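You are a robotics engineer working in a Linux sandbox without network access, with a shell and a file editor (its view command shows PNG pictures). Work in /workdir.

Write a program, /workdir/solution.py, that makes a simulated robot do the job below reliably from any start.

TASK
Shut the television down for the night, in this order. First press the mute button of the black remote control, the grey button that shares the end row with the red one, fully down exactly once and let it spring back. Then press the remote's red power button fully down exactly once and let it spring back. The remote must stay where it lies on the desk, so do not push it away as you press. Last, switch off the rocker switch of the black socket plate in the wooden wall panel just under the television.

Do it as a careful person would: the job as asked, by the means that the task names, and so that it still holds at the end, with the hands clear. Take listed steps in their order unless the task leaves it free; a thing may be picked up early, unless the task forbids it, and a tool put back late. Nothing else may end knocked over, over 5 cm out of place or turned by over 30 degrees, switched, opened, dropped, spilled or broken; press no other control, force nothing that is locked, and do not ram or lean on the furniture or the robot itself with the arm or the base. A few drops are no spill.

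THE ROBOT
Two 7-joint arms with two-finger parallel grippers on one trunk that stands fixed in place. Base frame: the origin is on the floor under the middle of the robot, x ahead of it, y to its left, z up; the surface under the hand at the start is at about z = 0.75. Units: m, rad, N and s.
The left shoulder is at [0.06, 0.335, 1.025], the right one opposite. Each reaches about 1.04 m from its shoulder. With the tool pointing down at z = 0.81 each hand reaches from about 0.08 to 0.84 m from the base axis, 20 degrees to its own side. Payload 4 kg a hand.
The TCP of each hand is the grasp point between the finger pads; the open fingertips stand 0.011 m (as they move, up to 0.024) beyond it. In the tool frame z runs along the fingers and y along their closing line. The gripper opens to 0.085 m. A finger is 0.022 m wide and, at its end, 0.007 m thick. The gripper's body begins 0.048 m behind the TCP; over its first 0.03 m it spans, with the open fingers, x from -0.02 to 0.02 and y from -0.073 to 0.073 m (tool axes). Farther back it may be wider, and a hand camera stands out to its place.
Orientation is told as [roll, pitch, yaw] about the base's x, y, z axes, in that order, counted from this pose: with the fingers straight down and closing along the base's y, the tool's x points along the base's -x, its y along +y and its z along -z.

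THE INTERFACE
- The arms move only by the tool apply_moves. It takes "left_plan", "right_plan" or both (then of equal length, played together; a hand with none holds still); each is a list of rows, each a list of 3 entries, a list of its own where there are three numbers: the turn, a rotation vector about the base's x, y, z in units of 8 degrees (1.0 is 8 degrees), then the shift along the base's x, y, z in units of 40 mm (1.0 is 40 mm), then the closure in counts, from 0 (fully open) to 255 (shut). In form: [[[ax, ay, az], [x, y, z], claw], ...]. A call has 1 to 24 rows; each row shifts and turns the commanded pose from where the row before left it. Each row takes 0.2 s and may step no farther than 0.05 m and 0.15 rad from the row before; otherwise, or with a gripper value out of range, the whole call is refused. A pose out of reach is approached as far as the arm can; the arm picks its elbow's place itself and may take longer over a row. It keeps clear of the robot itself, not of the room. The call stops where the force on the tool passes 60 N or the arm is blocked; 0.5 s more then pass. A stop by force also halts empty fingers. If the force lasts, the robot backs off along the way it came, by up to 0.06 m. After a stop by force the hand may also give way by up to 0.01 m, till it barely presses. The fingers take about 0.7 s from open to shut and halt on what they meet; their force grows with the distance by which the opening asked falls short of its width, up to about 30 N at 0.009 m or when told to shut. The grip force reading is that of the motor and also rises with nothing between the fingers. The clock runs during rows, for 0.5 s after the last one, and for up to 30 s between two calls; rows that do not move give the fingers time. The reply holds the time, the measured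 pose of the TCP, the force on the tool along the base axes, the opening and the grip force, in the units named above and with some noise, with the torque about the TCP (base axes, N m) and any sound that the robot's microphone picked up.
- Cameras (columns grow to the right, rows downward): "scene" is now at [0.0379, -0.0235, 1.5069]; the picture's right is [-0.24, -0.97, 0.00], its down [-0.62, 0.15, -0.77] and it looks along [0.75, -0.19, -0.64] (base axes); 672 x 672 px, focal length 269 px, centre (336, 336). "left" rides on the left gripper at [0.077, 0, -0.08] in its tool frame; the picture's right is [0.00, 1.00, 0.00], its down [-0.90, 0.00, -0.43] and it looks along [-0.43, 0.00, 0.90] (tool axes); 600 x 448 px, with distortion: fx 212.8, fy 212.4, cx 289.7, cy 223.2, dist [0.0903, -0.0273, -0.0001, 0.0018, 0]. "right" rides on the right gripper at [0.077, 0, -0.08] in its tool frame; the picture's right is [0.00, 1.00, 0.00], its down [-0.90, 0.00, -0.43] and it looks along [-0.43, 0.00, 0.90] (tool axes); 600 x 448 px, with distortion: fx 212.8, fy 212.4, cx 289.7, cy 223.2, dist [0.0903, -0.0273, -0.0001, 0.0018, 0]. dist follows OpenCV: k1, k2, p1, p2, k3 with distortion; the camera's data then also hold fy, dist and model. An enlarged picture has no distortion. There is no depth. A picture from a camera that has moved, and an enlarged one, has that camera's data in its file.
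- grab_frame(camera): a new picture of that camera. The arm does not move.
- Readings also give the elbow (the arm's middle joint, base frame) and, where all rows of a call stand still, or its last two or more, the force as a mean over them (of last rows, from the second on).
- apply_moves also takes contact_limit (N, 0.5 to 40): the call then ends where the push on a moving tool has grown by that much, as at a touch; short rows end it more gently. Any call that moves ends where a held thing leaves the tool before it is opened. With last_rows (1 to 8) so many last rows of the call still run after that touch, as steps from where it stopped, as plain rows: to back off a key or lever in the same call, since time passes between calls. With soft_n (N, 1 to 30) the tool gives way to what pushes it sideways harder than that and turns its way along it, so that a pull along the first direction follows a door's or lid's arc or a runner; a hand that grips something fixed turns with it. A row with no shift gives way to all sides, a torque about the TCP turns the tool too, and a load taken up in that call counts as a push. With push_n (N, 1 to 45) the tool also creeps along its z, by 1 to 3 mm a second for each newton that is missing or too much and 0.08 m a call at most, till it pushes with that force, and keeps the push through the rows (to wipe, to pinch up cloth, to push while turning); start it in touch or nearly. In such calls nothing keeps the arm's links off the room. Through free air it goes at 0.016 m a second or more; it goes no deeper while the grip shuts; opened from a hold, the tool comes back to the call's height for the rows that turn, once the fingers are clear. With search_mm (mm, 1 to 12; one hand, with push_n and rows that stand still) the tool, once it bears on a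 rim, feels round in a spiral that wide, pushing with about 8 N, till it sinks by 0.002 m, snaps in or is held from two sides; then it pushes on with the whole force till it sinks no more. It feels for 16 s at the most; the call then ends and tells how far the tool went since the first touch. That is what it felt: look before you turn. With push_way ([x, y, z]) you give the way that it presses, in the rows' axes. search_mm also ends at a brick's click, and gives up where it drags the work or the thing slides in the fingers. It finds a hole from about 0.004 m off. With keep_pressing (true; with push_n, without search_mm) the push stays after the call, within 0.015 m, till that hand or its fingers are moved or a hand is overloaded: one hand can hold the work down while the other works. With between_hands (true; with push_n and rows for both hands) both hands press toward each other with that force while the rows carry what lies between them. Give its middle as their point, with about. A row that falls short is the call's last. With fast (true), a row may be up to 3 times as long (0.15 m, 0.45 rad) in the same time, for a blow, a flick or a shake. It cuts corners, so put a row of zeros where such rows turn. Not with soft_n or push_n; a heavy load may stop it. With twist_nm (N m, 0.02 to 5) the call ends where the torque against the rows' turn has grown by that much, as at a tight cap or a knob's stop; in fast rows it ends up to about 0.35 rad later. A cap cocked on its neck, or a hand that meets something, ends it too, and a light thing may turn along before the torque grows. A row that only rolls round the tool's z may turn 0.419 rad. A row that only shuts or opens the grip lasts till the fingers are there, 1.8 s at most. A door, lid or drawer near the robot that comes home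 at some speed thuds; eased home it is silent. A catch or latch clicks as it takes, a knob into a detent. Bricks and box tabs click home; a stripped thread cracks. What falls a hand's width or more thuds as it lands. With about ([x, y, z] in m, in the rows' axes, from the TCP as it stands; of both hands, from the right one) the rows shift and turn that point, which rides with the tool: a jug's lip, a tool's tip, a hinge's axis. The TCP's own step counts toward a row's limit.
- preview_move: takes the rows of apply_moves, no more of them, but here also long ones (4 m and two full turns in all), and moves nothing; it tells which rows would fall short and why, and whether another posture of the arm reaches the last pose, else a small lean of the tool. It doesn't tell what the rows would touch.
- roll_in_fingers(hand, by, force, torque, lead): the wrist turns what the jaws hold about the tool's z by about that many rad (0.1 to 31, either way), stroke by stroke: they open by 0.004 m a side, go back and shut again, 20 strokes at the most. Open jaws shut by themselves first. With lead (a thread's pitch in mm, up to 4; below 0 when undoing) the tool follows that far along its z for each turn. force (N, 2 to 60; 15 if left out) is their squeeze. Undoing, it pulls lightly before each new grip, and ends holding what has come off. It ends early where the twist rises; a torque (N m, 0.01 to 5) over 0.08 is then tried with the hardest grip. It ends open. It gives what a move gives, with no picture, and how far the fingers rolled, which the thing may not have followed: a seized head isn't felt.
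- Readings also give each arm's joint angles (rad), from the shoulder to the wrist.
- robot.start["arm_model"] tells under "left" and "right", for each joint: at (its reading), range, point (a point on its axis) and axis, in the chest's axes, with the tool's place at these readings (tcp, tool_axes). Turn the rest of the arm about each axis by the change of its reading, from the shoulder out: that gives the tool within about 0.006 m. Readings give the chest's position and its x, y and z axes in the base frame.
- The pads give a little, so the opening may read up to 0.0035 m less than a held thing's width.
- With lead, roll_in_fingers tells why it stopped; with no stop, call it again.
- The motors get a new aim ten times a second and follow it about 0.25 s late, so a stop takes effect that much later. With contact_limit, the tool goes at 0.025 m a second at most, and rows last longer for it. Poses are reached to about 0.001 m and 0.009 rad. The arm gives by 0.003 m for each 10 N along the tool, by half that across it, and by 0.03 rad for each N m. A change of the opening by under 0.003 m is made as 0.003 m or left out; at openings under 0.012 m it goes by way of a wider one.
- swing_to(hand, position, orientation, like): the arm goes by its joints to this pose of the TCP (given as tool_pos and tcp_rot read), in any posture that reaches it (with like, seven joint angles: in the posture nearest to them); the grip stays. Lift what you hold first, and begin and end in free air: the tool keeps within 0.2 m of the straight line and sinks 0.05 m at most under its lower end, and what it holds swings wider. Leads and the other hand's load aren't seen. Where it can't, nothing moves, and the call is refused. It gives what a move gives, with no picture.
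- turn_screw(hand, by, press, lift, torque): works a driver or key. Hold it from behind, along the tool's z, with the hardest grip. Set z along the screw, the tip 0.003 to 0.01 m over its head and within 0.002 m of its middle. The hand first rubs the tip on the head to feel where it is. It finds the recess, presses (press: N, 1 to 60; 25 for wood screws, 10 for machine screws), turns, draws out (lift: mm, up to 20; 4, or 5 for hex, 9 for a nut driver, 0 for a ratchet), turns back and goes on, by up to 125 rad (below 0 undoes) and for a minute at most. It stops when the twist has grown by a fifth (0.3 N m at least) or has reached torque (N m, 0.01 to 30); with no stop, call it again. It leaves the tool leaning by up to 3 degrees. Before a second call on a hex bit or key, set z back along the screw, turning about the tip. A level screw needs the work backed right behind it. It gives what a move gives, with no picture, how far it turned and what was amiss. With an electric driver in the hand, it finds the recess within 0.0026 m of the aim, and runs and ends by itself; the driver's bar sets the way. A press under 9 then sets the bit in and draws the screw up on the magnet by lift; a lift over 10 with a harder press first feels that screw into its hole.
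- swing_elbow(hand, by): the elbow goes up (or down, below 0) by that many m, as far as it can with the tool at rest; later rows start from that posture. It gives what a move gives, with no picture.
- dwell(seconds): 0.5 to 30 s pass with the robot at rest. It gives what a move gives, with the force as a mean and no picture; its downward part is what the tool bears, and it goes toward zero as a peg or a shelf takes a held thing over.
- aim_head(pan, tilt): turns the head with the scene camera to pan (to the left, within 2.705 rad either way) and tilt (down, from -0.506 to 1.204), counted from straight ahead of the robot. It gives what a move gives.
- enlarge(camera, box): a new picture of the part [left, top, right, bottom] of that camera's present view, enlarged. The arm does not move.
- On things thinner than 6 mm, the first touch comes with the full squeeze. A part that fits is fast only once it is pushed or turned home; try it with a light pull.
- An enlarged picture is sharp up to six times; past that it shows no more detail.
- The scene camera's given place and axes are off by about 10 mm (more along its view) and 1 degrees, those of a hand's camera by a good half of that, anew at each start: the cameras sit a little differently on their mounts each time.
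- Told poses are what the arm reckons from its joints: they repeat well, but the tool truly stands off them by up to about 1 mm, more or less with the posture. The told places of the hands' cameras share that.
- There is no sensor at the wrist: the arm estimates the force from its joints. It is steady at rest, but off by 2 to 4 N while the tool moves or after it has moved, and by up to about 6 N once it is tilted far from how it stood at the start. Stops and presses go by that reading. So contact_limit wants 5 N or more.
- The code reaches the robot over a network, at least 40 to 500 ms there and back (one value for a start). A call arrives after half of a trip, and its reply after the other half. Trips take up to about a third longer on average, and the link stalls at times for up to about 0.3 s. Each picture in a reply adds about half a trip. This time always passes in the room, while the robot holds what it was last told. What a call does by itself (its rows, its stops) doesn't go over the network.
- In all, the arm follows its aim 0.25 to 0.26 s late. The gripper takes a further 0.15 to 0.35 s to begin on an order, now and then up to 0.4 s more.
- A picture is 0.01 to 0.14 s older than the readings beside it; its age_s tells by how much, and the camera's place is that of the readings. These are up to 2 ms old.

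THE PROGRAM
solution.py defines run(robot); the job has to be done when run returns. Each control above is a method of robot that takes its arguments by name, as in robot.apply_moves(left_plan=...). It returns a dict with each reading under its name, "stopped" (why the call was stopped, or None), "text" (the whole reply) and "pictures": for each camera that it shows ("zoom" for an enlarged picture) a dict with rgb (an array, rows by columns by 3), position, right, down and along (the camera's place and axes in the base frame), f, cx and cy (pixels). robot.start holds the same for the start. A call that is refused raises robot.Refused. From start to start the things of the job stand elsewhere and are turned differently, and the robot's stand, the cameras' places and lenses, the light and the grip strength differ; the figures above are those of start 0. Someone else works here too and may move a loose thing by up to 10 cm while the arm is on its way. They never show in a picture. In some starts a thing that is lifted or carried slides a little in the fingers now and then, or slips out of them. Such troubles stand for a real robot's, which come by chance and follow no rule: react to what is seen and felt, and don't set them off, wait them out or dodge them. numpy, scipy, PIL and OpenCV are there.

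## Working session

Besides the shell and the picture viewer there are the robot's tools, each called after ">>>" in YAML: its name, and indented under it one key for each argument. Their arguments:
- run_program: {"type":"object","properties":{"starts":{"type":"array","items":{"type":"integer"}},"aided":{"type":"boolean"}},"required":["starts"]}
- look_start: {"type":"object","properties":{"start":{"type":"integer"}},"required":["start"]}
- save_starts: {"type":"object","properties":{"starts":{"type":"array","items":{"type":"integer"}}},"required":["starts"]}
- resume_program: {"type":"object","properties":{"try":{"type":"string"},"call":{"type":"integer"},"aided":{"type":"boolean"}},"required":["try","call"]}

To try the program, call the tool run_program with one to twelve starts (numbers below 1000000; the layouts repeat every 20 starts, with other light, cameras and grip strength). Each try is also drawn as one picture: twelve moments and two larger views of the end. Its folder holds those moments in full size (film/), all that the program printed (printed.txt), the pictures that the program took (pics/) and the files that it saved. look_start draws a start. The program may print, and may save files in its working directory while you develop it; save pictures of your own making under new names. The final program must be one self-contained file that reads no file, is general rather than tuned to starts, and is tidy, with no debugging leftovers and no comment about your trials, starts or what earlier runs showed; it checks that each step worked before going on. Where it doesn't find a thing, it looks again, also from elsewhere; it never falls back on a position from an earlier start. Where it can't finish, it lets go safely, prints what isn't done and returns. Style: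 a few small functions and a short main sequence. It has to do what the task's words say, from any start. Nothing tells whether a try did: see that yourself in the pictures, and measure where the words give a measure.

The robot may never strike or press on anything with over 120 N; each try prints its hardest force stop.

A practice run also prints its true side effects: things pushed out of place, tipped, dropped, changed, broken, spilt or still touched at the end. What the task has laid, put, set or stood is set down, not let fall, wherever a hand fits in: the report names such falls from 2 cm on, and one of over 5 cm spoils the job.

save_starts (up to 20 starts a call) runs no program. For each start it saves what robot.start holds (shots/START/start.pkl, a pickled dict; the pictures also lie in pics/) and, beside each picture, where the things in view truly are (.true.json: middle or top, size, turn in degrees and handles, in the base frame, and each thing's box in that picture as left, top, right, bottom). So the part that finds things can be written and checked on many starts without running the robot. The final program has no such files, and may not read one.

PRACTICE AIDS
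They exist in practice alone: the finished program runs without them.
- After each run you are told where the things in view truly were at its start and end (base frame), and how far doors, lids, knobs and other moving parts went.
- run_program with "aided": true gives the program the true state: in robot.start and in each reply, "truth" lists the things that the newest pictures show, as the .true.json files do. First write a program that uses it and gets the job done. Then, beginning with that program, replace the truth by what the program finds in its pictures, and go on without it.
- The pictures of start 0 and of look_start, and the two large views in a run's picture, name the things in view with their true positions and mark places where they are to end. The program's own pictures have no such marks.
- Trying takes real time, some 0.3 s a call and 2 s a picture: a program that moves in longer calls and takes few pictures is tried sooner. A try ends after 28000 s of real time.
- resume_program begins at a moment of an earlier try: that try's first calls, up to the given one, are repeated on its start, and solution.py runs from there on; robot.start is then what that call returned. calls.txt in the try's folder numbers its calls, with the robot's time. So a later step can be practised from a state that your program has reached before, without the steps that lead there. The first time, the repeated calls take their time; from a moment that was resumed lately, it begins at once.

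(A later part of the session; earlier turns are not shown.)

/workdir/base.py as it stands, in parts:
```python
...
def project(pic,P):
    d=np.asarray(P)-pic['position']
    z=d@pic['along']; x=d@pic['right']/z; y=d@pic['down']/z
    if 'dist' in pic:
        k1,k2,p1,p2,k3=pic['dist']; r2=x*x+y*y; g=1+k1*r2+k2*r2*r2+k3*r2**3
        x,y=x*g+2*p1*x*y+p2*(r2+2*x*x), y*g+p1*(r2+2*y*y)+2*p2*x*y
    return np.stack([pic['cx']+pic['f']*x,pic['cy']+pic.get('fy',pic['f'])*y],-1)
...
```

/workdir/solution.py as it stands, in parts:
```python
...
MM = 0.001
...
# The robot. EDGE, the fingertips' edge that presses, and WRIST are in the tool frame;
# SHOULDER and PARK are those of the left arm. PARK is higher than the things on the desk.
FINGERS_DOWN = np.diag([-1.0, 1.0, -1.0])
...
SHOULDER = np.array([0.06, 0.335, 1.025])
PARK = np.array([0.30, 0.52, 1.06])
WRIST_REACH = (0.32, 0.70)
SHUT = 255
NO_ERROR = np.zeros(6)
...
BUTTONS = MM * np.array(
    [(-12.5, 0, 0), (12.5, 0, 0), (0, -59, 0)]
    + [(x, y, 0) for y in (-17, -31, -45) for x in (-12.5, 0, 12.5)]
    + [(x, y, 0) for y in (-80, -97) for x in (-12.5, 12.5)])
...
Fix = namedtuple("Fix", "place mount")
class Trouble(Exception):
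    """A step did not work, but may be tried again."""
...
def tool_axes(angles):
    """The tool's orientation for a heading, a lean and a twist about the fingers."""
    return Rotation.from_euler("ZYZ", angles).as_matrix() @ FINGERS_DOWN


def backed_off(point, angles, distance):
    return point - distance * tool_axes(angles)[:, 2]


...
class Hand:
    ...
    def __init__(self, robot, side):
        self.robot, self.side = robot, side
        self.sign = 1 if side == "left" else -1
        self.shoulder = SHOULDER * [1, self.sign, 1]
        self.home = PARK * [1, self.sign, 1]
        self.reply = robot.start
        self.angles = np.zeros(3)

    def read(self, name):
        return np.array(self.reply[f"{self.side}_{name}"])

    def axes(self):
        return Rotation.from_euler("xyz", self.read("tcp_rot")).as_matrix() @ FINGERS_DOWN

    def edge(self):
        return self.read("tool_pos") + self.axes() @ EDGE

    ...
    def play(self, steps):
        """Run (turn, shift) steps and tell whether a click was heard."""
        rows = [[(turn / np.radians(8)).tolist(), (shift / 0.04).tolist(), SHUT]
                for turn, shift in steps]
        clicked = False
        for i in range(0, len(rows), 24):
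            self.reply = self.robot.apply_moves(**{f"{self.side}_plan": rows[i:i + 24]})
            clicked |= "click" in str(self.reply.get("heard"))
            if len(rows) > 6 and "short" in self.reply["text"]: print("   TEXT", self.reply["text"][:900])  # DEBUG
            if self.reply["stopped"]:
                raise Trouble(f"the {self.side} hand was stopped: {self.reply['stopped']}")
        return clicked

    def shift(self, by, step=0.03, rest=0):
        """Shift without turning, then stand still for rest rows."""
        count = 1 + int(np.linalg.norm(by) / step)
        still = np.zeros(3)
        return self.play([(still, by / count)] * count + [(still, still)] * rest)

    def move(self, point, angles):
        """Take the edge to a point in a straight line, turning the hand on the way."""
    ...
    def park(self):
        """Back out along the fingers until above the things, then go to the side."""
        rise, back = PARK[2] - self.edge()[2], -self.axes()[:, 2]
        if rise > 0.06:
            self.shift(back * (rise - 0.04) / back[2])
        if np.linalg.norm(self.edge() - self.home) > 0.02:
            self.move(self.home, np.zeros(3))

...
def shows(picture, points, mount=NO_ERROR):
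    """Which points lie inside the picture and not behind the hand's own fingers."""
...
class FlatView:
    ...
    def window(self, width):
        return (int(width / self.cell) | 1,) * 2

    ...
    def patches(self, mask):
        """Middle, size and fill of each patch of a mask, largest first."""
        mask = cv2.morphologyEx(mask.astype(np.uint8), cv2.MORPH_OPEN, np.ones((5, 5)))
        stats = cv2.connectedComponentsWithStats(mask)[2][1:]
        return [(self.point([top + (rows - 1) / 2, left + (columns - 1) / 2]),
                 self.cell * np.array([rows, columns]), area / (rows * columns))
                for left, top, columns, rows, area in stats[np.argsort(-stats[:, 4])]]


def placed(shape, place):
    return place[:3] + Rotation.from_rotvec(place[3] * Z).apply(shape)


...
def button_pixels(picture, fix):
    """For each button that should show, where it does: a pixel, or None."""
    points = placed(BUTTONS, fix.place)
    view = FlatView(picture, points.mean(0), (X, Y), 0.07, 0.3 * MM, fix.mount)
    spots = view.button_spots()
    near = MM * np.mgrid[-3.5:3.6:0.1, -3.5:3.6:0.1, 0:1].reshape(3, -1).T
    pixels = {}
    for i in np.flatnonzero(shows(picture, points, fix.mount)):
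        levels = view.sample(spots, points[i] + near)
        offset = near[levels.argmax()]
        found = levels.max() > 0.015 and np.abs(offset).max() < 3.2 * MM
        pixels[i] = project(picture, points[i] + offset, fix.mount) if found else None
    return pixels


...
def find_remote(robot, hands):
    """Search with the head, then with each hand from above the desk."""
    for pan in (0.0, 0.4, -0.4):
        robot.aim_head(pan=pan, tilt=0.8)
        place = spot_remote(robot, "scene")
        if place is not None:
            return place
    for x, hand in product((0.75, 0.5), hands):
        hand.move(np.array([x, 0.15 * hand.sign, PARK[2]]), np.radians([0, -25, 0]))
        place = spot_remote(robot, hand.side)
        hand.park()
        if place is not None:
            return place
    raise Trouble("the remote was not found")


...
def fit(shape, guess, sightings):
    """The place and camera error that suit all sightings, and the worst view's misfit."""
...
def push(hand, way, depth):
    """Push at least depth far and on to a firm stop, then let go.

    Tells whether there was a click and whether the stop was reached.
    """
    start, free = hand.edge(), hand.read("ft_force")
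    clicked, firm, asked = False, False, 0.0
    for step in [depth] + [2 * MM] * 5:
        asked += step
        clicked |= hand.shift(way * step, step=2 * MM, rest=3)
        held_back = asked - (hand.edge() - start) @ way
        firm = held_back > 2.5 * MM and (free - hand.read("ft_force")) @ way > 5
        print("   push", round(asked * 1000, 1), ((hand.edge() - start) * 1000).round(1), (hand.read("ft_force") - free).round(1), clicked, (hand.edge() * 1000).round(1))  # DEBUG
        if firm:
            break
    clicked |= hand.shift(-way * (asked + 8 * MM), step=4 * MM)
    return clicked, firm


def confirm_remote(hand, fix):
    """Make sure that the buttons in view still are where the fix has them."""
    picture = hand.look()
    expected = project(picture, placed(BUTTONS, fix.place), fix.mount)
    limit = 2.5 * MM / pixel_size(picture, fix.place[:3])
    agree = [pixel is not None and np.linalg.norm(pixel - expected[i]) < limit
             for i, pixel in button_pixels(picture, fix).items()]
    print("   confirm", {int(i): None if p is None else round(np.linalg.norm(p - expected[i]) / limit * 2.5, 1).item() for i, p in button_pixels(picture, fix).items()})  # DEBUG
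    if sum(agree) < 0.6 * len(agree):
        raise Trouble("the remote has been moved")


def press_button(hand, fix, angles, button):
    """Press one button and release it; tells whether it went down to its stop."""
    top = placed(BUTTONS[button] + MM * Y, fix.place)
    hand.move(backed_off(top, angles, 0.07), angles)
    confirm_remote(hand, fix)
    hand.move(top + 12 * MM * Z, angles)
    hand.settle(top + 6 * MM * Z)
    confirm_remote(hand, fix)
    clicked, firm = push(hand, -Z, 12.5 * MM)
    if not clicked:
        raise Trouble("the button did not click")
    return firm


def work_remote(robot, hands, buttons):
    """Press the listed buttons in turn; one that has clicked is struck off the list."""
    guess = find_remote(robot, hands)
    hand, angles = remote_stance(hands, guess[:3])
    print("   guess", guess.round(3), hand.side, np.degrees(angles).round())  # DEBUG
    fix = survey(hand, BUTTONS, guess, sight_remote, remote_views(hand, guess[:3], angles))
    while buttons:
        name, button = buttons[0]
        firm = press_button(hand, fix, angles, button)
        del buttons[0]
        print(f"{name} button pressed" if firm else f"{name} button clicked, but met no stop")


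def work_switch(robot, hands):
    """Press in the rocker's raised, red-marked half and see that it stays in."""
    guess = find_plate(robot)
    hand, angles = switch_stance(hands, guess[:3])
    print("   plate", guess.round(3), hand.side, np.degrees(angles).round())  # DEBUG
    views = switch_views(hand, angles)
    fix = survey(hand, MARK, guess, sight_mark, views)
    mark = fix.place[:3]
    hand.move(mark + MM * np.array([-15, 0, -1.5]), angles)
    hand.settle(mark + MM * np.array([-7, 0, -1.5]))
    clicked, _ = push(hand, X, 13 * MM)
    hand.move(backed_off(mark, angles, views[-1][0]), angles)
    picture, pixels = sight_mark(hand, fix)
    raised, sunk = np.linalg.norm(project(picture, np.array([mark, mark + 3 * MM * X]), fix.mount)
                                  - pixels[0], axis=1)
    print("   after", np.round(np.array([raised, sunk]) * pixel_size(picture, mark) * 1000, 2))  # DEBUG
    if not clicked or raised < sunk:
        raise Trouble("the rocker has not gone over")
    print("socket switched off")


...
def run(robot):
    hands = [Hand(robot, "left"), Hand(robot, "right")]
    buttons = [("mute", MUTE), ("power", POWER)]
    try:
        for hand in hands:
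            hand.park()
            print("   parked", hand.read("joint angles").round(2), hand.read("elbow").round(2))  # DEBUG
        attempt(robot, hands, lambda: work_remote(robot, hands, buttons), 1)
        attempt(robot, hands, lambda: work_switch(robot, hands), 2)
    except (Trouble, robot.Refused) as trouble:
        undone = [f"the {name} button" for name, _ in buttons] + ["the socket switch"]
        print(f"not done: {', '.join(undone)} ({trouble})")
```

View /tmp/m.png

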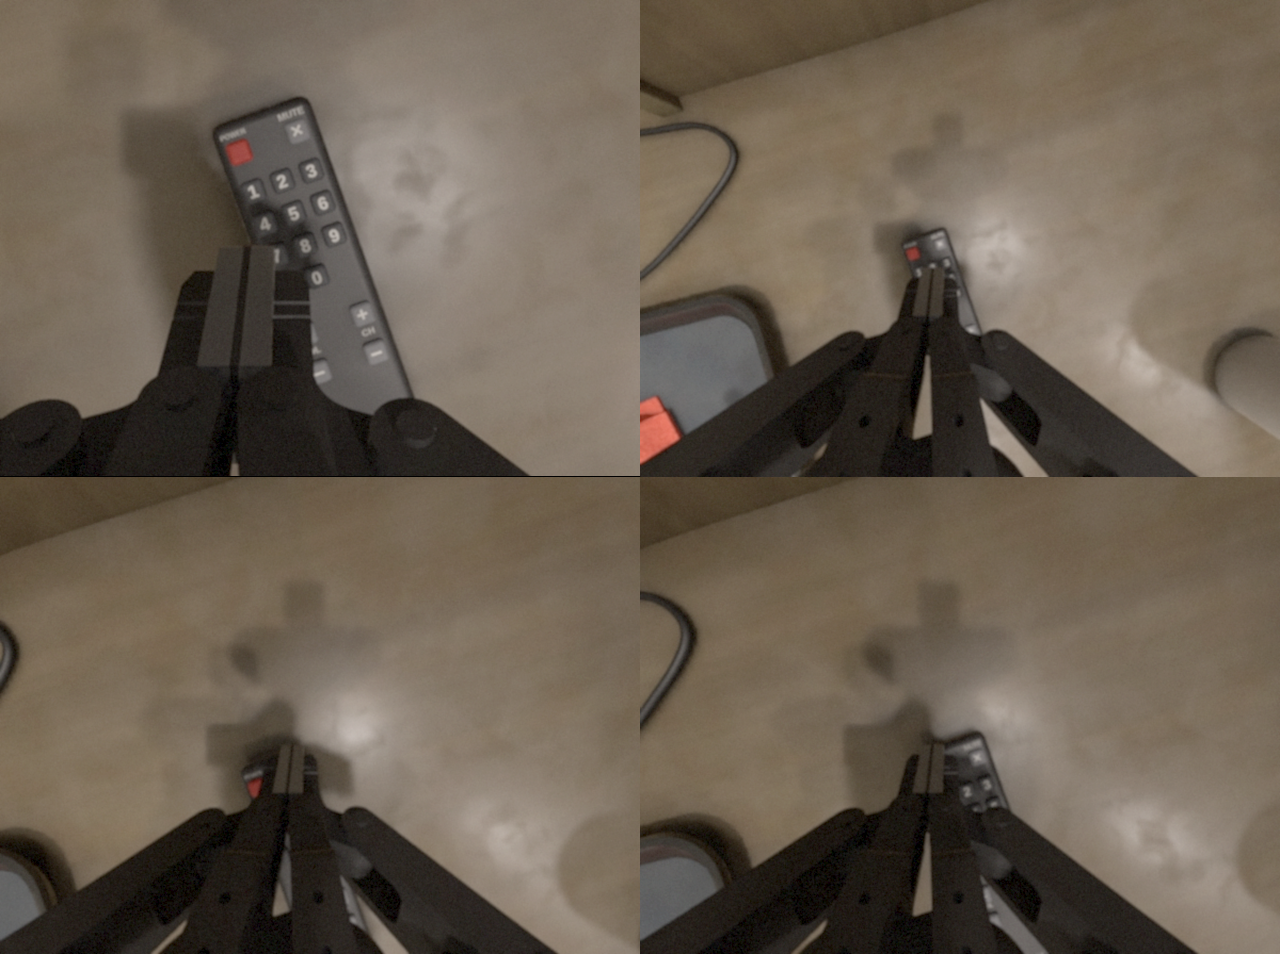

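```bash
cd /workdir && python3 - <<'E'
s=open('solution.py').read()
def rep(a,b):
    global s
    assert s.count(a)==1,(s.count(a),a)
    s=s.replace(a,b)
rep('''        self.reply = robot.start
        self.angles = np.zeros(3)
''','''        self.reply = robot.start
        self.clicks = 0
        # Headings count on through a full turn, so that none leads past the wrist's stop.
        wound = self.read("joint angles")[6] < 0
        self.angles = np.array([2 * np.pi * self.sign * wound, 0.0, 0.0])
''')
rep('''PARK = np.array([0.30, 0.52, 1.06])
''','''PARK = np.array([0.30, 0.52, 1.06])
PARK_ANGLES = np.radians([125, 0, 0])
''')
rep("# SHOULDER and PARK are those of the left arm. PARK is higher than the things on the desk.","# the others are those of the left arm. PARK is higher than the things on the desk.")
rep('''        """Run (turn, shift) steps and tell whether a click was heard."""''','''        """Run (turn, shift) steps and count the clicks that are heard."""''')
rep('''        clicked = False
        for i in range(0, len(rows), 24):''','''        for i in range(0, len(rows), 24):''')
rep('''            clicked |= "click" in str(self.reply.get("heard"))
''','''            self.clicks += "click" in str(self.reply.get("heard"))
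''')
rep('''was stopped: {self.reply['stopped']}")
        return clicked
''','''was stopped: {self.reply['stopped']}")
''')
rep("        return self.play([(still, by / count)]","        self.play([(still, by / count)]")
rep("self.move(self.home, np.zeros(3))","self.move(self.home, PARK_ANGLES * self.sign)")
rep("cv2.MORPH_OPEN, np.ones((5, 5)))","cv2.MORPH_OPEN, np.ones(self.window(0.02)))")
rep('''    """For each button that should show, where it does: a pixel, or None."""''','''    """For each button that should show whole, where it does: a pixel, or None."""''')
rep('''    pixels = {}
    for i in np.flatnonzero(shows(picture, points, fix.mount)):''','''    rims = points[:, None] + 4 * MM * np.array([X, -X, Y, -Y])
    pixels = {}
    for i in np.flatnonzero(shows(picture, rims, fix.mount).all(1)):''')
rep('''    for x, hand in product((0.75, 0.5), hands):
        hand.move(np.array([x, 0.15 * hand.sign, PARK[2]]), np.radians([0, -25, 0]))
''','''    for x, hand in product((0.6, 0.4), hands):
        hand.move(np.array([x, 0.2 * hand.sign, PARK[2]]), np.radians([180 * hand.sign, 10, 0]))
''')
rep('''    """Push at least depth far and on to a firm stop, then let go.

    Tells whether there was a click and whether the stop was reached.
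    """
    start, free = hand.edge(), hand.read("ft_force")
    clicked, firm, asked = False, False, 0.0
''','''    """Push at least depth far and on to a firm stop, let go and tell whether there was one."""
    start, free = hand.edge(), hand.read("ft_force")
    firm, asked = False, 0.0
''')
rep("        clicked |= hand.shift(way * step","        hand.shift(way * step")
rep("    clicked |= hand.shift(-way * (asked + 8 * MM), step=4 * MM)\n    return clicked, firm","    hand.shift(-way * (asked + 8 * MM), step=4 * MM)\n    return firm")
rep(".round(1), clicked, (hand.edge()",".round(1), hand.clicks, (hand.edge()")
rep('''def press_button(hand, fix, angles, button):
    """Press one button and release it; tells whether it went down to its stop."""
    top = placed(BUTTONS[button] + MM * Y, fix.place)
''','''def hover(hand, fix, angles, button):
    """Bring the edge just over a button, a little short of its middle."""
    top = placed(BUTTONS[button], fix.place) + MM * Rotation.from_rotvec(angles[0] * Z).apply(X)
''')
rep('''    confirm_remote(hand, fix)
    clicked, firm = push(hand, -Z, 12.5 * MM)
    if not clicked:
        raise Trouble("the button did not click")
    return firm
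''','''    confirm_remote(hand, fix)
''')
rep('''        firm = press_button(hand, fix, angles, button)
        del buttons[0]
        print(''','''        hover(hand, fix, angles, button)
        hand.clicks = 0
        try:
            firm = push(hand, -Z, 12.5 * MM)
        finally:
            if hand.clicks:
                del buttons[0]
        if not hand.clicks:
            raise Trouble(f"the {name} button did not click")
        print(''')
rep('''    clicked, _ = push(hand, X, 13 * MM)
''','''    hand.clicks = 0
    push(hand, X, 13 * MM)
''')
rep("    if not clicked or raised < sunk:","    if not hand.clicks or raised < sunk:")
rep("buttons), 1)","buttons), 4)")
open('solution.py','w').write(s)
E
python3 - <<'E'
import numpy as np, sys
sys.path.insert(0,'/workdir')
import solution as S
from scipy.spatial.transform import Rotation
a=np.radians([163,22,0])
print(S.tool_axes(a)[:,2].round(2), S.tool_axes(a)[:,0].round(2), Rotation.from_rotvec(a[0]*S.Z).apply(S.X).round(2))
E
```

```text
[ 0.36 -0.11 -0.93] [ 0.89 -0.27  0.37] [-0.96  0.29  0.  ]
```

>>> run_program:
  starts: [17,18,12,13]

```text
start 17: the program ran to its end; ended at 99 s after 69 calls; force stops 0; side effects: none; picture: runs/008_start17/film.png
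truly, at the start (base frame, m): remote mute button middle [0.411, -0.204, 0.769], slid to -0.0 (shut 0.0, open 0.002); remote power button middle [0.434, -0.195, 0.769], slid to -0.0 (shut 0.0, open 0.002); spare socket switch middle [0.941, -0.153, 0.814], turned to 14.0 degrees (shut 0.0, open 14.0); television remote middle [0.399, -0.14, 0.759], turned -158.0 degrees; remote volume down button middle [0.398, -0.105, 0.769], slid to -0.0 (shut 0.0, open 0.002); remote volume up button middle [0.404, -0.12, 0.769], slid to -0.0 (shut 0.0, open 0.002); remote channel down button middle [0.375, -0.114, 0.769], slid to -0.0 (shut 0.0, open 0.002); remote channel up button middle [0.381, -0.13, 0.769], slid to -0.0 (shut 0.0, open 0.002); mug middle [0.56, -0.145, 0.792], turned -125.0 degrees; remote number zero button middle [0.401, -0.144, 0.769], slid to -0.0 (shut 0.0, open 0.002); tea caddy lid middle [0.587, -0.515, 0.791], turned to -0.0 degrees (shut 0.0, open 100.0); teaspoon middle [0.455, -0.35, 0.757], turned 98.0 degrees; teaspoon middle [0.5, -0.345, 0.757], turned 94.0 degrees; remote number seven button middle [0.417, -0.153, 0.769], slid to -0.0 (shut 0.0, open 0.002); remote number eight button middle [0.406, -0.157, 0.769], slid to -0.0 (shut 0.0, open 0.002); remote number four button middle [0.423, -0.166, 0.769], slid to -0.0 (shut 0.0, open 0.002)
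truly, at the end (base frame, m): remote mute button middle [0.411, -0.204, 0.769], slid to -0.0 (shut 0.0, open 0.002); remote power button middle [0.435, -0.195, 0.769], slid to -0.0 (shut 0.0, open 0.002); spare socket switch middle [0.941, -0.153, 0.814], turned to -0.0 degrees (shut 0.0, open 14.0); television remote middle [0.399, -0.14, 0.759], turned -158.0 degrees; used tea bag middle [0.445, -0.525, 0.759]; tea bag dish middle [0.445, -0.525, 0.758], turned -90.0 degrees; coaster middle [0.33, -0.32, 0.753], turned -78.0 degrees; teaspoon middle [0.455, -0.35, 0.757], turned 98.0 degrees; tea caddy lid middle [0.587, -0.515, 0.791], turned to -0.0 degrees (shut 0.0, open 100.0); teaspoon middle [0.5, -0.345, 0.757], turned 94.0 degrees; tea caddy middle [0.59, -0.515, 0.768], turned -90.0 degrees
truly, parts that move: remote mute button slides from 0 (shut) to 2 (open) mm: -0 at the start, -0 to 2 on the way, -0 at the end; remote power button slides from 0 (shut) to 2 (open) mm: -0 at the start, -0 to 2 on the way, -0 at the end; spare socket switch turns from 0 (shut) to 14 (open) degrees: 14 at the start, -0 to 14 on the way, -0 at the end; remote volume down button slides from 0 (shut) to 2 (open) mm: -0 at the start, -0 to -0 on the way, -0 at the end; remote volume up button slides from 0 (shut) to 2 (open) mm: -0 at the start, -0 to -0 on the way, -0 at the end; remote channel down button slides from 0 (shut) to 2 (open) mm: -0 at the start, -0 to -0 on the way, -0 at the end; remote channel up button slides from 0 (shut) to 2 (open) mm: -0 at the start, -0 to -0 on the way, -0 at the end; remote number zero button slides from 0 (shut) to 2 (open) mm: -0 at the start, -0 to -0 on the way, -0 at the end
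   parked [-0.34 -0.02  0.3   1.76  0.    1.4   1.59] [0.05 0.33 1.45]
   parked [-0.07 -0.03  0.56  1.76  0.02  1.4   1.58] [ 0.05 -0.34  1.44]
   match 0.76
   guess [ 0.407 -0.196  0.771  3.526] right [-68.  22.   0.]
   match 0.85
   view 16 [ 418.5 -198.1  773.8 3512.9] [-0.4  0.1 -2.   7.2 -1.6 -0.7] 0.23 [ 0.4  0.2  0.2  1.7 -0.1  1.2  1.7]
   match 0.82
   view 16 [ 421.1 -200.4  774.6 3514.5] [ 1.   3.7 -1.4  5.9 -1.9  0.3] 0.23 [ 0.1  0.4  0.4  1.5 -0.4  1.5  1.4]
   match 0.84
   view 16 [ 421.9 -198.5  771.5 3524.2] [ 5.7  1.6  1.1  4.7  5.8 12.7] 0.26 [-0.2  0.3 -0.   1.6 -0.3  1.4  3.1]
   match 0.84
   view 16 [ 421.9 -198.5  771.5 3528.5] [ 5.3  1.7  1.3  4.4  3.9 16.3] 0.26 [-0.1  0.4  0.1  1.6 -0.4  1.5  2.2]
   match 0.81
   view 16 [ 421.8 -198.4  771.4 3533.7] [ 0.7  2.1  1.4  3.4 -9.5 19.5] 0.39 [ 0.   0.5  0.1  1.9 -0.4  1.   2.3]
   confirm {0: 1.0, 1: 0.7, 2: 0.8, 3: 0.7, 4: 0.5, 5: 0.9, 6: 0.7, 7: 0.6, 8: 0.9, 9: 0.3, 10: 0.7, 11: 0.8, 12: 0.3, 13: 0.6, 14: 1.0, 15: 0.8}
   confirm {0: 1.1, 2: 0.5, 6: 0.6, 7: 0.3, 8: 0.4, 9: 0.2, 10: 0.6, 11: 0.8, 12: 0.2, 13: 0.4, 14: 0.7, 15: 0.9}
   push 12.5 [ 0.3  0.2 -8.8] [-0.7 -0.8 10.9] 1 [ 411.3 -204.1  768.8]
mute button pressed
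   confirm {0: 0.3, 1: 0.5, 2: 0.1, 3: 0.1, 4: 0.5, 5: 0.9, 6: 0.4, 7: 0.4, 8: 0.6, 9: 0.5, 10: 0.2, 11: 0.7, 12: 0.4, 13: 0.5, 14: 0.4, 15: 0.2}
   confirm {1: 0.5, 2: 0.2, 5: 0.7, 6: 0.1, 7: 0.6, 8: 0.5, 9: 1.0, 10: 0.3, 11: 0.6, 12: 0.6, 13: 0.6, 14: 0.2, 15: 0.4}
   push 12.5 [ 0.   0.3 -8.4] [-2.2 -1.   9.7] 1 [ 434.  -194.7  768.9]
power button pressed
   size [0.216 0.111]
   plate [ 0.885 -0.15   0.844  0.   ] right [  0. -50.   0.]
   view 1 [ 895.  -154.2  856.5    0. ] [ 0.2 -0.6 -0.1 -0.7 -0.2 -0. ] 0.0 [ 0.2  0.5 -0.3  1.2  0.5  0.9  2.5]
   view 1 [ 919.6 -149.4  844.6    0. ] [ 3.5  4.3  0.9  3.9 -4.2 -0.8] 0.01 [0.7 0.6 0.5 1.7 0.4 0.1 0.8]
   view 1 [ 936.2 -152.9  826.9   -0. ] [ 1.6  3.   0.5  0.8 -0.9  0.2] 0.02 [0.6 0.7 0.4 1.6 0.7 0.1 1.3]
   view 1 [ 934.8 -152.7  828.6    0. ] [ 2.8  3.6 -0.8  0.7  0.5  3.6] 0.19 [0.5 0.8 0.2 1.5 1.1 0.1 1.7]
   view 1 [ 934.9 -152.7  828.4   -0. ] [ 2.5  3.1  1.9  0.7 -0.   2.9] 0.22 [0.4 0.9 0.2 1.3 1.  0.1 1.8]
   push 13.0 [11.6  0.3 -0.2] [-5.6 -0.4  2.2] 1 [ 939.5 -152.7  826.7]
   push 15.0 [11.6  0.3 -0.2] [-11.7  -1.1   3.8] 1 [ 939.4 -152.8  826.8]
   after [2.21 1.5 ]
socket switched off

start 18: the program ran to its end; ended at 117 s after 73 calls; force stops 0; side effects: none; picture: runs/008_start18/film.png
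truly, at the start (base frame, m): spare socket switch middle [0.941, -0.153, 0.814], turned to 14.0 degrees (shut 0.0, open 14.0); television remote middle [0.284, -0.007, 0.759], turned 80.0 degrees; tea caddy lid middle [0.587, -0.515, 0.791], turned to -0.0 degrees (shut 0.0, open 100.0); mug middle [0.6, -0.285, 0.792], turned -140.0 degrees; teaspoon middle [0.5, -0.345, 0.757], turned 94.0 degrees; teaspoon middle [0.455, -0.35, 0.757], turned 98.0 degrees; spray bottle middle [0.615, 0.314, 0.853], turned -165.0 degrees; tea caddy middle [0.59, -0.515, 0.768], turned -90.0 degrees; used tea bag middle [0.445, -0.525, 0.759]; tea bag dish middle [0.445, -0.525, 0.758], turned -90.0 degrees; instant coffee pot middle [0.725, -0.355, 0.771], turned -90.0 degrees; lid middle [0.83, -0.43, 0.96], turned -110.0 degrees; lid middle [0.835, -0.32, 0.96], turned -80.0 degrees; coaster middle [0.33, -0.32, 0.753], turned -78.0 degrees; mug middle [0.56, -0.145, 0.792], turned -125.0 degrees; sugar pot middle [0.725, -0.245, 0.771], turned -90.0 degrees
truly, at the end (base frame, m): remote mute button middle [0.223, 0.017, 0.769], slid to -0.0 (shut 0.0, open 0.002); remote power button middle [0.219, -0.008, 0.769], slid to -0.0 (shut 0.0, open 0.002); spare socket switch middle [0.941, -0.153, 0.814], turned to -0.0 degrees (shut 0.0, open 14.0); television remote middle [0.284, -0.007, 0.759], turned 80.0 degrees; used tea bag middle [0.445, -0.525, 0.759]; tea bag dish middle [0.445, -0.525, 0.758], turned -90.0 degrees; coaster middle [0.33, -0.32, 0.753], turned -78.0 degrees; teaspoon middle [0.455, -0.35, 0.757], turned 98.0 degrees; tea caddy lid middle [0.587, -0.515, 0.791], turned to -0.0 degrees (shut 0.0, open 100.0); teaspoon middle [0.5, -0.345, 0.757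], turned 94.0 degrees; tea caddy middle [0.59, -0.515, 0.768], turned -90.0 degrees
truly, parts that move: spare socket switch turns from 0 (shut) to 14 (open) degrees: 14 at the start, 0 to 14 on the way, -0 at the end; tea caddy lid turns from 0 (shut) to 100 (open) degrees: -0 at the start, -0 to -0 on the way, -0 at the end; remote mute button slides from 0 (shut) to 2 (open) mm: -0 at the start, -0 to 2 on the way, -0 at the end; remote power button slides from 0 (shut) to 2 (open) mm: -0 at the start, -0 to 2 on the way, -0 at the end; remote number one button slides from 0 (shut) to 2 (open) mm: -0 at the start, -0 to -0 on the way, -0 at the end; remote number two button slides from 0 (shut) to 2 (open) mm: -0 at the start, -0 to -0 on the way, -0 at the end; remote number three button slides from 0 (shut) to 2 (open) mm: -0 at the start, -0 to -0 on the way, -0 at the end; remote number four button slides from 0 (shut) to 2 (open) mm: -0 at the start, -0 to -0 on the way, -0 at the end
   parked [-0.71 -0.   -0.06  1.74 -0.01  1.41  1.6 ] [0.05 0.33 1.45]
   parked [ 0.05 -0.04  0.67  1.77  0.02  1.4   1.57] [ 0.05 -0.34  1.44]
   match 0.88
   guess [ 2.210e-01 -1.000e-03  7.710e-01  1.396e+00] right [-26.  22.   0.]
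   match 0.86
   view 16 [ 213.8    4.2  770.4 1406.6] [-0.1  0.5 -0.8  6.6 -1.  -0.4] 0.16 [ 0.8  0.2 -0.2  1.7 -0.   1.2  1.6]
   match 0.85
   view 16 [ 219.2    4.7  772.9 1404.9] [ 3.4  4.4 -1.5 10.5  1.  -0.5] 0.23 [ 0.6  0.3  0.   1.6 -0.3  1.4  1.3]
   match 0.82
   view 16 [ 219.1    5.4  771.5 1399.5] [ 4.8  4.7 -0.2  7.4  4.7 -4.2] 0.23 [ 0.4  0.3 -0.3  1.6 -0.2  1.4  3. ]
   match 0.88
   view 15 [ 219.2    5.4  771.6 1402.8] [ 5.3  3.9 -0.5  9.8  5.5 -0.8] 0.23 [ 0.5  0.3 -0.2  1.6 -0.3  1.4  2.1]
   match 0.88
   view 7 [ 219.2    5.4  771.7 1401.2] [ 3.9  4.1 -0.6  9.1  2.  -3.3] 0.23 [ 0.6  0.4 -0.2  1.9 -0.3  1.   2.2]
   confirm {0: 0.2, 1: 0.4}
   confirm {0: 0.7}
   push 12.5 [ 0.2  0.1 -8.2] [-1.  -0.9 10.1] 1 [222.2  18.1 768.6]
mute button pressed
   confirm {0: 0.4, 1: 0.4, 5: 0.2, 8: 0.1, 11: 0.1}
   confirm {}
   push 12.5 [ 0.4  0.  -8.9] [-1.1 -1.5 10.7] 1 [218.6  -7.1 769. ]
power button pressed
   size [0.213 0.113]
   plate [ 0.87  -0.153  0.871  0.   ] right [  0. -50.   0.]
   view 1 [ 871.7 -154.8  873.6    0. ] [ 0.1 -0.1 -0.  -0.1 -0.1 -0. ] 0.0 [ 0.2  0.4 -0.2  1.2  0.4  0.9  2.6]
   view 1 [ 906.5 -146.6  856.6   -0. ] [ 5.4  7.5  1.6  7.3 -6.7 -1.4] 0.01 [0.8 0.5 0.5 1.7 0.3 0.1 0.8]
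   view 1 [ 929.7 -151.6  831.9    0. ] [3.7 6.3 2.  3.7 0.1 1. ] 0.04 [0.6 0.7 0.4 1.6 0.7 0.1 1.3]
   view 1 [ 931.7 -152.2  830.1    0. ] [ 4.4  6.6 -0.7  4.3  3.8 -3. ] 0.22 [0.5 0.8 0.3 1.5 1.1 0.1 1.7]
   view 1 [ 931.7 -152.2  830.2    0. ] [ 4.5  6.9 -1.9  4.2  4.  -3.3] 0.22 [0.4 0.9 0.2 1.3 1.  0.1 1.9]
   push 13.0 [12.9 -0.1  0.1] [-0.5 -1.5  1.6] 1 [ 938.2 -152.3  828.3]
   push 15.0 [14.3  0.2  0. ] [-1.  -1.8  2.3] 1 [ 939.6 -152.   828.2]
   push 17.0 [14.3  0.2  0. ] [-7.7 -2.7  3.6] 1 [ 939.6 -152.   828.2]
   after [1.92 1.15]
socket switched off

start 12: the program ran to its end; ended at 108 s after 70 calls; force stops 0; side effects: none; picture: runs/008_start12/film.png
truly, at the start (base frame, m): remote mute button middle [0.367, -0.105, 0.769], slid to -0.0 (shut 0.0, open 0.002); remote power button middle [0.378, -0.083, 0.769], slid to -0.0 (shut 0.0, open 0.002); spare socket switch middle [0.941, -0.153, 0.814], turned to 14.0 degrees (shut 0.0, open 14.0); television remote middle [0.315, -0.066, 0.759], turned -116.0 degrees; tea caddy lid middle [0.587, -0.515, 0.791], turned to -0.0 degrees (shut 0.0, open 100.0); tea caddy middle [0.59, -0.515, 0.768], turned -90.0 degrees; used tea bag middle [0.445, -0.525, 0.759]; teaspoon middle [0.5, -0.345, 0.757], turned 94.0 degrees; tea bag dish middle [0.445, -0.525, 0.758], turned -90.0 degrees; mug middle [0.6, -0.285, 0.792], turned -140.0 degrees; teaspoon middle [0.455, -0.35, 0.757], turned 98.0 degrees; lid middle [0.83, -0.43, 0.96], turned -110.0 degrees; remote number seven button middle [0.337, -0.063, 0.769], slid to -0.0 (shut 0.0, open 0.002); remote volume up button middle [0.306, -0.048, 0.769], slid to -0.0 (shut 0.0, open 0.002); remote number four button middle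 [0.35, -0.069, 0.769], slid to -0.0 (shut 0.0, open 0.002); remote volume down button middle [0.291, -0.04, 0.769], slid to -0.0 (shut 0.0, open 0.002)
truly, at the end (base frame, m): remote mute button middle [0.368, -0.105, 0.769], slid to -0.0 (shut 0.0, open 0.002); remote power button middle [0.379, -0.083, 0.769], slid to -0.0 (shut 0.0, open 0.002); spare socket switch middle [0.941, -0.153, 0.814], turned to -0.0 degrees (shut 0.0, open 14.0); television remote middle [0.316, -0.066, 0.759], turned -116.0 degrees; used tea bag middle [0.445, -0.525, 0.759]; tea bag dish middle [0.445, -0.525, 0.758], turned -90.0 degrees; coaster middle [0.33, -0.32, 0.753], turned -78.0 degrees; teaspoon middle [0.455, -0.35, 0.757], turned 98.0 degrees; tea caddy lid middle [0.587, -0.515, 0.791], turned to -0.0 degrees (shut 0.0, open 100.0); teaspoon middle [0.5, -0.345, 0.757], turned 94.0 degrees; tea caddy middle [0.59, -0.515, 0.768], turned -90.0 degrees
truly, parts that move: remote mute button slides from 0 (shut) to 2 (open) mm: -0 at the start, -0 to 2 on the way, -0 at the end; remote power button slides from 0 (shut) to 2 (open) mm: -0 at the start, -0 to 2 on the way, -0 at the end; spare socket switch turns from 0 (shut) to 14 (open) degrees: 14 at the start, -0 to 14 on the way, -0 at the end; tea caddy lid turns from 0 (shut) to 100 (open) degrees: -0 at the start, -0 to -0 on the way, -0 at the end; remote number seven button slides from 0 (shut) to 2 (open) mm: -0 at the start, -0 to -0 on the way, -0 at the end; remote volume up button slides from 0 (shut) to 2 (open) mm: -0 at the start, -0 to -0 on the way, -0 at the end; remote number four button slides from 0 (shut) to 2 (open) mm: -0 at the start, -0 to -0 on the way, -0 at the end; remote volume down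 button slides from 0 (shut) to 2 (open) mm: -0 at the start, -0 to -0 on the way, -0 at the end
   parked [-0.08 -0.03  0.56  1.76  0.01  1.4   1.59] [0.05 0.34 1.44]
   parked [-0.23 -0.03  0.39  1.77  0.01  1.39  1.58] [ 0.05 -0.33  1.44]
   match 0.73
   guess [ 0.354 -0.104  0.771  4.259] right [-52.  22.   0.]
   match 0.89
   view 16 [ 373.3  -95.8  774.4 4252.1] [-0.9 -0.  -1.2  2.3 -2.3 -1. ] 0.18 [ 0.4  0.2 -0.2  1.7 -0.   1.2  1.6]
   match 0.86
   view 16 [ 371.6  -96.3  775.3 4253. ] [-0.2  1.  -2.1 -1.1  4.1  2.3] 0.19 [ 0.2  0.4 -0.   1.5 -0.3  1.4  1.3]
   match 0.86
   view 16 [ 372.6  -95.4  771.5 4244.6] [-0.7  0.3  1.3 -4.2 -0.2 -6.9] 0.2 [-0.1  0.4 -0.3  1.6 -0.2  1.4  2.9]
   match 0.86
   view 16 [ 372.6  -95.5  772.  4239.8] [ -0.6   0.6   0.9  -4.4   0.9 -11.2] 0.23 [ 0.   0.4 -0.2  1.5 -0.3  1.4  2.1]
   match 0.85
   view 16 [ 372.7  -95.6  772.2 4240.4] [ 0.7  1.4  1.3 -6.4  4.1 -9.9] 0.24 [ 0.1  0.5 -0.2  1.8 -0.3  1.   2.1]
   confirm {0: 1.1, 1: 0.3, 2: 0.3, 3: 0.8, 4: 0.6, 5: 0.7, 6: 0.6, 7: 0.2, 8: 0.3, 9: 0.3, 10: 0.3, 11: 0.4, 12: 0.4, 13: 0.2, 14: 0.2, 15: 0.3}
   confirm {2: 0.2, 3: 0.4, 6: 0.5, 7: 0.3, 8: 0.3, 9: 0.5, 10: 0.4, 11: 0.5, 12: 0.4, 13: 0.4, 14: 0.4, 15: 0.3}
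   push 12.5 [ 0.   0.  -8.8] [-1.4 -0.2  8.4] 1 [ 367.9 -107.2  768.8]
mute button pressed
   confirm {0: 1.0, 1: 0.5, 2: 0.3, 3: 0.7, 4: 0.1, 5: 0.2, 6: 0.5, 7: 0.3, 8: 0.5, 9: 0.0, 10: 0.7, 11: 0.4, 12: 0.1, 13: 0.1, 14: 0.6, 15: 0.4}
   confirm {2: 0.4, 5: 0.8, 6: 0.6, 8: 0.5, 9: 0.5, 10: 0.4, 11: 0.5, 12: 0.3, 13: 0.3, 14: 0.6, 15: 0.4}
   push 12.5 [ 0.9  0.3 -8.6] [-1.6 -2.3  8.5] 1 [379.5 -85.6 768.8]
power button pressed
   size [0.214 0.108]
   plate [ 0.908 -0.168  0.824  0.   ] right [  0. -50.   0.]
   view 1 [ 921.  -156.   840.6   -0. ] [-0.5 -0.8 -0.1 -0.9  0.5  0.1] 0.0 [ 0.1  0.6 -0.4  1.2  0.6  0.9  2.5]
   view 1 [ 931.5 -153.5  834.5   -0. ] [ 1.   0.6  0.1  0.3 -1.1 -0.1] 0.0 [0.6 0.7 0.4 1.6 0.4 0.1 0.8]
   view 1 [ 937.8 -154.7  827.2   -0. ] [-0.3 -0.2 -0.3 -1.3 -0.3  0. ] 0.01 [0.6 0.7 0.4 1.5 0.8 0.1 1.2]
   view 1 [ 937.5 -154.6  827.4   -0. ] [-0.7 -0.5  0.4 -1.1 -1.8  0. ] 0.08 [0.5 0.8 0.2 1.5 1.2 0.1 1.7]
   view 1 [ 937.5 -154.6  827.4   -0. ] [-0.5 -0.5  0.1 -0.8 -1.2  1.2] 0.11 [0.4 0.9 0.1 1.3 1.2 0.2 1.7]
   push 13.0 [9.2 0.2 0.2] [-12.7  -1.9   2.1] 1 [ 939.4 -154.2  826.3]
   after [1.97 1.32]
socket switched off

start 13: the program ran to its end; ended at 93 s after 72 calls; force stops 0; side effects: none; picture: runs/008_start13/film.png
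truly, at the start (base frame, m): remote mute button middle [0.427, 0.128, 0.769], slid to -0.0 (shut 0.0, open 0.002); remote power button middle [0.409, 0.145, 0.769], slid to -0.0 (shut 0.0, open 0.002); spare socket switch middle [0.991, -0.153, 0.814], turned to 14.0 degrees (shut 0.0, open 14.0); television remote middle [0.375, 0.09, 0.759], turned -43.0 degrees; spray bottle middle [0.665, 0.314, 0.853], turned -165.0 degrees; mug middle [0.61, -0.145, 0.792], turned -125.0 degrees; teaspoon middle [0.505, -0.35, 0.757], turned 98.0 degrees; teaspoon middle [0.55, -0.345, 0.757], turned 94.0 degrees; mug middle [0.65, -0.285, 0.792], turned -140.0 degrees; red cloth middle [0.682, 0.419, 0.761], its own corners [[0.625, 0.364, 0.756], [0.609, 0.376, 0.757], [0.744, 0.379, 0.759], [0.758, 0.386, 0.756]], 43% lying open; tray middle [0.71, 0.383, 0.759], turned -93.0 degrees; coaster middle [0.38, -0.32, 0.753], turned -78.0 degrees; remote number three button middle [0.416, 0.115, 0.769], slid to -0.0 (shut 0.0, open 0.002); remote number two button middle [0.406, 0.124, 0.769], slid to -0.0 (shut 0.0, open 0.002); remote number one button middle [0.397, 0.132, 0.769], slid to -0.0 (shut 0.0, open 0.002); remote number six button middle [0.406, 0.105, 0.769], slid to -0.0 (shut 0.0, open 0.002)
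truly, at the end (base frame, m): remote mute button middle [0.427, 0.128, 0.769], slid to -0.0 (shut 0.0, open 0.002); spare socket switch middle [0.991, -0.153, 0.814], turned to -0.0 degrees (shut 0.0, open 14.0); television remote middle [0.375, 0.09, 0.759], turned -43.0 degrees; used tea bag middle [0.495, -0.525, 0.759]; tea bag dish middle [0.495, -0.525, 0.758], turned -90.0 degrees; coaster middle [0.38, -0.32, 0.753], turned -78.0 degrees; teaspoon middle [0.505, -0.35, 0.757], turned 98.0 degrees; tea caddy lid middle [0.637, -0.515, 0.791], turned to -0.0 degrees (shut 0.0, open 100.0); teaspoon middle [0.55, -0.345, 0.757], turned 94.0 degrees
truly, parts that move: remote mute button slides from 0 (shut) to 2 (open) mm: -0 at the start, -0 to 2 on the way, -0 at the end; remote power button slides from 0 (shut) to 2 (open) mm: -0 at the start, -0 to 2 on the way, -0 at the end; spare socket switch turns from 0 (shut) to 14 (open) degrees: 14 at the start, -0 to 14 on the way, -0 at the end; remote number three button slides from 0 (shut) to 2 (open) mm: -0 at the start, -0 to -0 on the way, -0 at the end; remote number two button slides from 0 (shut) to 2 (open) mm: -0 at the start, -0 to -0 on the way, -0 at the end; remote number one button slides from 0 (shut) to 2 (open) mm: -0 at the start, -0 to -0 on the way, -0 at the end; remote number six button slides from 0 (shut) to 2 (open) mm: -0 at the start, -0 to -0 on the way, -0 at the end; remote channel down button slides from 0 (shut) to 2 (open) mm: -0 at the start, -0 to -0 on the way, -0 at the end
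   parked [-0.97 -0.   -0.33  1.74 -0.    1.4   1.6 ] [0.05 0.33 1.45]
   parked [-0.96 -0.   -0.32  1.74  0.    1.41  1.6 ] [ 0.05 -0.33  1.45]
   match 0.65
   guess [0.397 0.111 0.771 5.55 ] left [101.  22.   0.]
   match 0.87
   view 16 [ 417.3  141.   778.  5539. ] [ 1.2 -0.8 -2.2  6.9  4.   1.8] 0.24 [-0.2  0.3 -0.9  1.7  0.2  1.2  0.6]
   match 0.86
   view 16 [ 415.   138.1  779.2 5539. ] [ 1.9 -1.7 -4.   4.2 -2.2  0.6] 0.24 [-0.7  0.1 -0.7  1.9 -0.3  1.1  0.6]
   match 0.85
   view 16 [ 418.1  136.3  771.5 5530.1] [-1.7 -6.1  2.5  2.9 -3.8 -8.9] 0.26 [-0.9  0.1 -1.   1.9 -0.3  1.1  2.4]
   match 0.86
   view 16 [ 418.1  136.6  772.2 5530.9] [-2.2 -4.2  2.6 -1.3 -5.  -8.7] 0.26 [-0.8  0.1 -0.8  1.9 -0.3  1.1  1.5]
   match 0.87
   view 16 [ 418.1  136.4  771.8 5528.6] [ -1.3  -5.    2.8   0.3  -2.2 -10.3] 0.26 [-0.5  0.4 -0.8  2.1 -0.1  0.6  1.2]
   confirm {1: 0.2, 2: 0.2, 3: 0.2, 4: 0.2, 5: 0.5, 6: 0.1, 7: 0.4, 8: 0.2, 9: 0.5, 10: 0.1, 11: 0.4, 12: 0.2, 13: 0.2, 14: 0.2, 15: 0.1}
   confirm {2: 0.3, 6: 0.3, 7: 0.3, 9: 0.8, 10: 0.5, 11: 0.6, 12: 0.5, 13: 0.5, 14: 0.7, 15: 0.4}
   push 12.5 [ 0.1 -0.2 -9.3] [-0.5  0.9  7. ] 1 [426.6 128.5 768.8]
mute button pressed
   confirm {0: 0.2, 1: 0.5, 2: 0.1, 3: 0.1, 4: 0.7, 5: 0.4, 6: 0.2, 7: 0.3, 8: 0.4, 9: 0.5, 10: 0.2, 11: 0.4, 12: 0.2, 13: 0.4, 14: 0.2, 15: 0.1}
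   confirm {2: 0.4, 5: 0.8, 7: 0.7, 8: 0.2, 9: 1.1, 10: 0.2, 11: 0.6, 12: 0.8, 13: 0.6, 14: 0.5, 15: 0.1}
   push 12.5 [ 0.6 -0.3 -8.8] [0.  1.5 9.2] 1 [409.1 145.7 768.5]
power button pressed
   size [0.207 0.107]
   plate [ 0.916 -0.176  0.843  0.   ] right [  0. -50.   0.]
   view 1 [ 933.5 -156.2  867.     0. ] [-0.8 -1.2 -0.1 -1.3  0.9  0.2] 0.0 [-0.1  0.7 -0.9  1.1  0.9  1.1  2.4]
   view 1 [ 962.1 -151.1  854.     0. ] [ 1.3  4.3  0.7  4.  -2.  -0.3] 0.01 [ 0.2  0.7 -0.3  1.5  1.3  0.5  0.2]
   view 1 [ 982.3 -154.4  832.2   -0. ] [-0.8  2.3  1.2 -1.5  4.   1.7] 0.03 [ 0.2  0.8 -0.4  1.4  1.4  0.5  0.9]
   view 1 [ 984.3 -154.8  830.3   -0. ] [-0.9  2.1 -0.  -1.6  5.6 -1.7] 0.18 [ 0.1  0.9 -0.4  1.3  1.4  0.5  1.7]
   view 1 [ 984.5 -154.7  830.2    0. ] [-0.5  2.8 -3.4 -1.9  6.7 -3.8] 0.2 [ 0.1  1.1 -0.4  1.   1.4  0.5  1.9]
   push 13.0 [12.6  0.4 -0.6] [ 0.1 -1.3 -0.1] 1 [ 990.  -154.2  828.5]
   push 15.0 [12.7  0.6 -0.4] [-6.7 -2.6  1.5] 1 [ 990.1 -154.   828.7]
   push 17.0 [12.7  0.6 -0.3] [-13.1  -3.6   2.5] 1 [ 990.1 -154.   828.7]
   after [2.39 1.68]
socket switched off
```

```bash
cd /workdir && cat > t6.py <<'E'
import numpy as np, solution as S
from scipy.spatial.transform import Rotation as R
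np.set_printoptions(precision=2,suppress=True,linewidth=160)
CAM=np.array([0.077,0,-0.08]); CAX=np.array([[0,1,0],[-0.903,0,-0.43],[-0.43,0,0.903]])
def pic(tcp,axes): 
    a=CAX@axes.T
    return dict(position=tcp+axes@CAM,right=a[0],down=a[1],along=a[2],f=700.,cx=300.,cy=224.)
def trial(rng,shape,true,views,gerr,pe=0.35e-3,re=1.0e-3):
    mount=np.concatenate([rng.normal(0,3.5e-3,3),rng.normal(0,7e-3,3)])
    guess=true+gerr(rng); fix=S.Fix(guess,S.NO_ERROR); sights=[]
    for v in views:
        d,ang=v[:2]
        ang=np.radians(ang); axes=S.tool_axes(ang)
        tcp=S.backed_off(fix.place[:3],ang,d)-axes@S.EDGE
        told=pic(tcp,axes); real=pic(tcp+rng.normal(0,pe,3),R.from_rotvec(rng.normal(0,re,3)).as_matrix()@axes)
        px=S.project(real,S.placed(shape,true),mount)+rng.normal(0,0.4,(len(shape),2))
        sights.append((told,dict(enumerate(px))))
        fix,mis=S.fit(shape,guess,sights)
    return np.append((fix.place-true)[:3],mis)*1000
def ev(name,shape,true,views,gerr,n=120):
    rng=np.random.default_rng(1)
    e=np.array([trial(rng,shape,true,views,gerr) for _ in range(n)])
    print(name,'mean',e.mean(0),'sd',e.std(0),'max',np.abs(e).max(0),flush=True)
if __name__=='__main__':
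    true=np.array([0.936,-0.153,0.828,0])
    g=lambda r: np.append(np.array([-1,0,0.7])*r.uniform(0.02,0.08)+r.normal(0,0.012,3),0)
    sets={
    'now':[(0.28,(0,-34,0)),(0.18,(0,-50,-90)),(0.16,(0,-50,-45)),(0.14,(0,-50,0)),(0.07,(0,-50,0))],
    'A':[(0.28,(0,-34,0)),(0.18,(-25,-50,-90)),(0.16,(0,-50,-90)),(0.14,(-25,-50,0)),(0.07,(0,-50,0))],
    'B':[(0.28,(0,-34,0)),(0.18,(0,-50,-90)),(0.14,(-30,-50,-45)),(0.14,(0,-50,0)),(0.07,(0,-50,0))],
    'C':[(0.28,(0,-34,0)),(0.18,(0,-50,-90)),(0.14,(-30,-50,0)),(0.14,(0,-50,0)),(0.07,(0,-50,0))],
    'D':[(0.28,(0,-34,0)),(0.18,(-30,-50,-90)),(0.14,(0,-50,-90)),(0.10,(-30,-50,0)),(0.06,(0,-50,0))],
    'E':[(0.28,(0,-34,0)),(0.18,(0,-50,-90)),(0.16,(-35,-50,-90)),(0.14,(-35,-50,0)),(0.14,(0,-50,0)),(0.07,(0,-50,0))],
    }
    for k,v in sets.items(): ev(k,S.MARK,true,v,g)
    true=np.array([0.5,0,0.771,1.0])
    g=lambda r: np.append(r.normal(0,0.012,2),[0,r.normal(0,0.02)])
    h=lambda l,t:(0.23/np.cos(np.radians(22+l)),(160,22+l,t))
    sets={
    'now-':[h(-18,0),h(0,50),h(0,-50),h(0,0),(0.11,(160,22,0))],
    'now+':[h(18,0),h(0,50),h(0,-50),h(0,0),(0.11,(160,22,0))],
    'F-':[h(-18,0),h(0,100),h(0,50),h(0,0),(0.11,(160,22,0))],
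    'F+':[h(18,0),h(0,100),h(0,50),h(0,0),(0.11,(160,22,0))],
    'G-':[h(-18,0),h(0,120),h(0,60),h(0,0),(0.11,(160,22,0))],
    'H-':[h(-18,0),h(0,120),h(0,0),(0.11,(160,22,0))],
    }
    for k,v in sets.items(): ev(k,S.BUTTONS,true,v,g,60)
E
time python3 t6.py
```

```text
now mean [-0.86  0.04  0.78  0.35] sd [2.66 0.44 2.5  0.15] max [8.39 1.28 7.4  0.95]
A mean [-0.17 -0.    0.16  0.24] sd [0.9  0.37 0.92 0.12] max [2.45 0.9  2.37 0.89]
B mean [ 0.02 -0.04 -0.04  0.29] sd [1.15 0.41 1.34 0.12] max [2.97 1.06 4.13 0.71]
C mean [-0.01 -0.02 -0.02  0.31] sd [1.07 0.38 0.99 0.13] max [2.69 1.05 3.11 0.75]
D mean [-0.15 -0.    0.14  0.23] sd [0.77 0.36 0.8  0.11] max [2.06 0.86 2.08 0.75]
E mean [-0.1   0.03  0.18  0.38] sd [0.74 0.36 0.84 0.14] max [2.08 1.07 2.21 0.77]
now- mean [ 0.02  0.03 -0.01  0.43] sd [0.67 0.48 1.69 0.16] max [1.72 1.42 3.68 0.88]
now+ mean [ 0.09  0.   -0.21  0.44] sd [0.96 0.49 2.12 0.16] max [2.38 1.29 5.61 0.89]
F- mean [ 0.06  0.05 -0.06  0.41] sd [0.82 0.38 1.99 0.14] max [2.13 0.88 4.98 0.91]
F+ mean [0.01 0.07 0.1  0.42] sd [1.18 0.64 2.48 0.13] max [2.68 1.78 6.37 0.88]
G- mean [ 0.06  0.04 -0.05  0.41] sd [0.78 0.35 1.97 0.14] max [2.   0.82 4.93 0.9 ]
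H- mean [-0.    0.03  0.11  0.27] sd [0.71 0.34 1.74 0.08] max [2.24 0.69 4.16 0.7 ]
real	0m29.712s
user	0m29.677s
sys	0m0.078s
```

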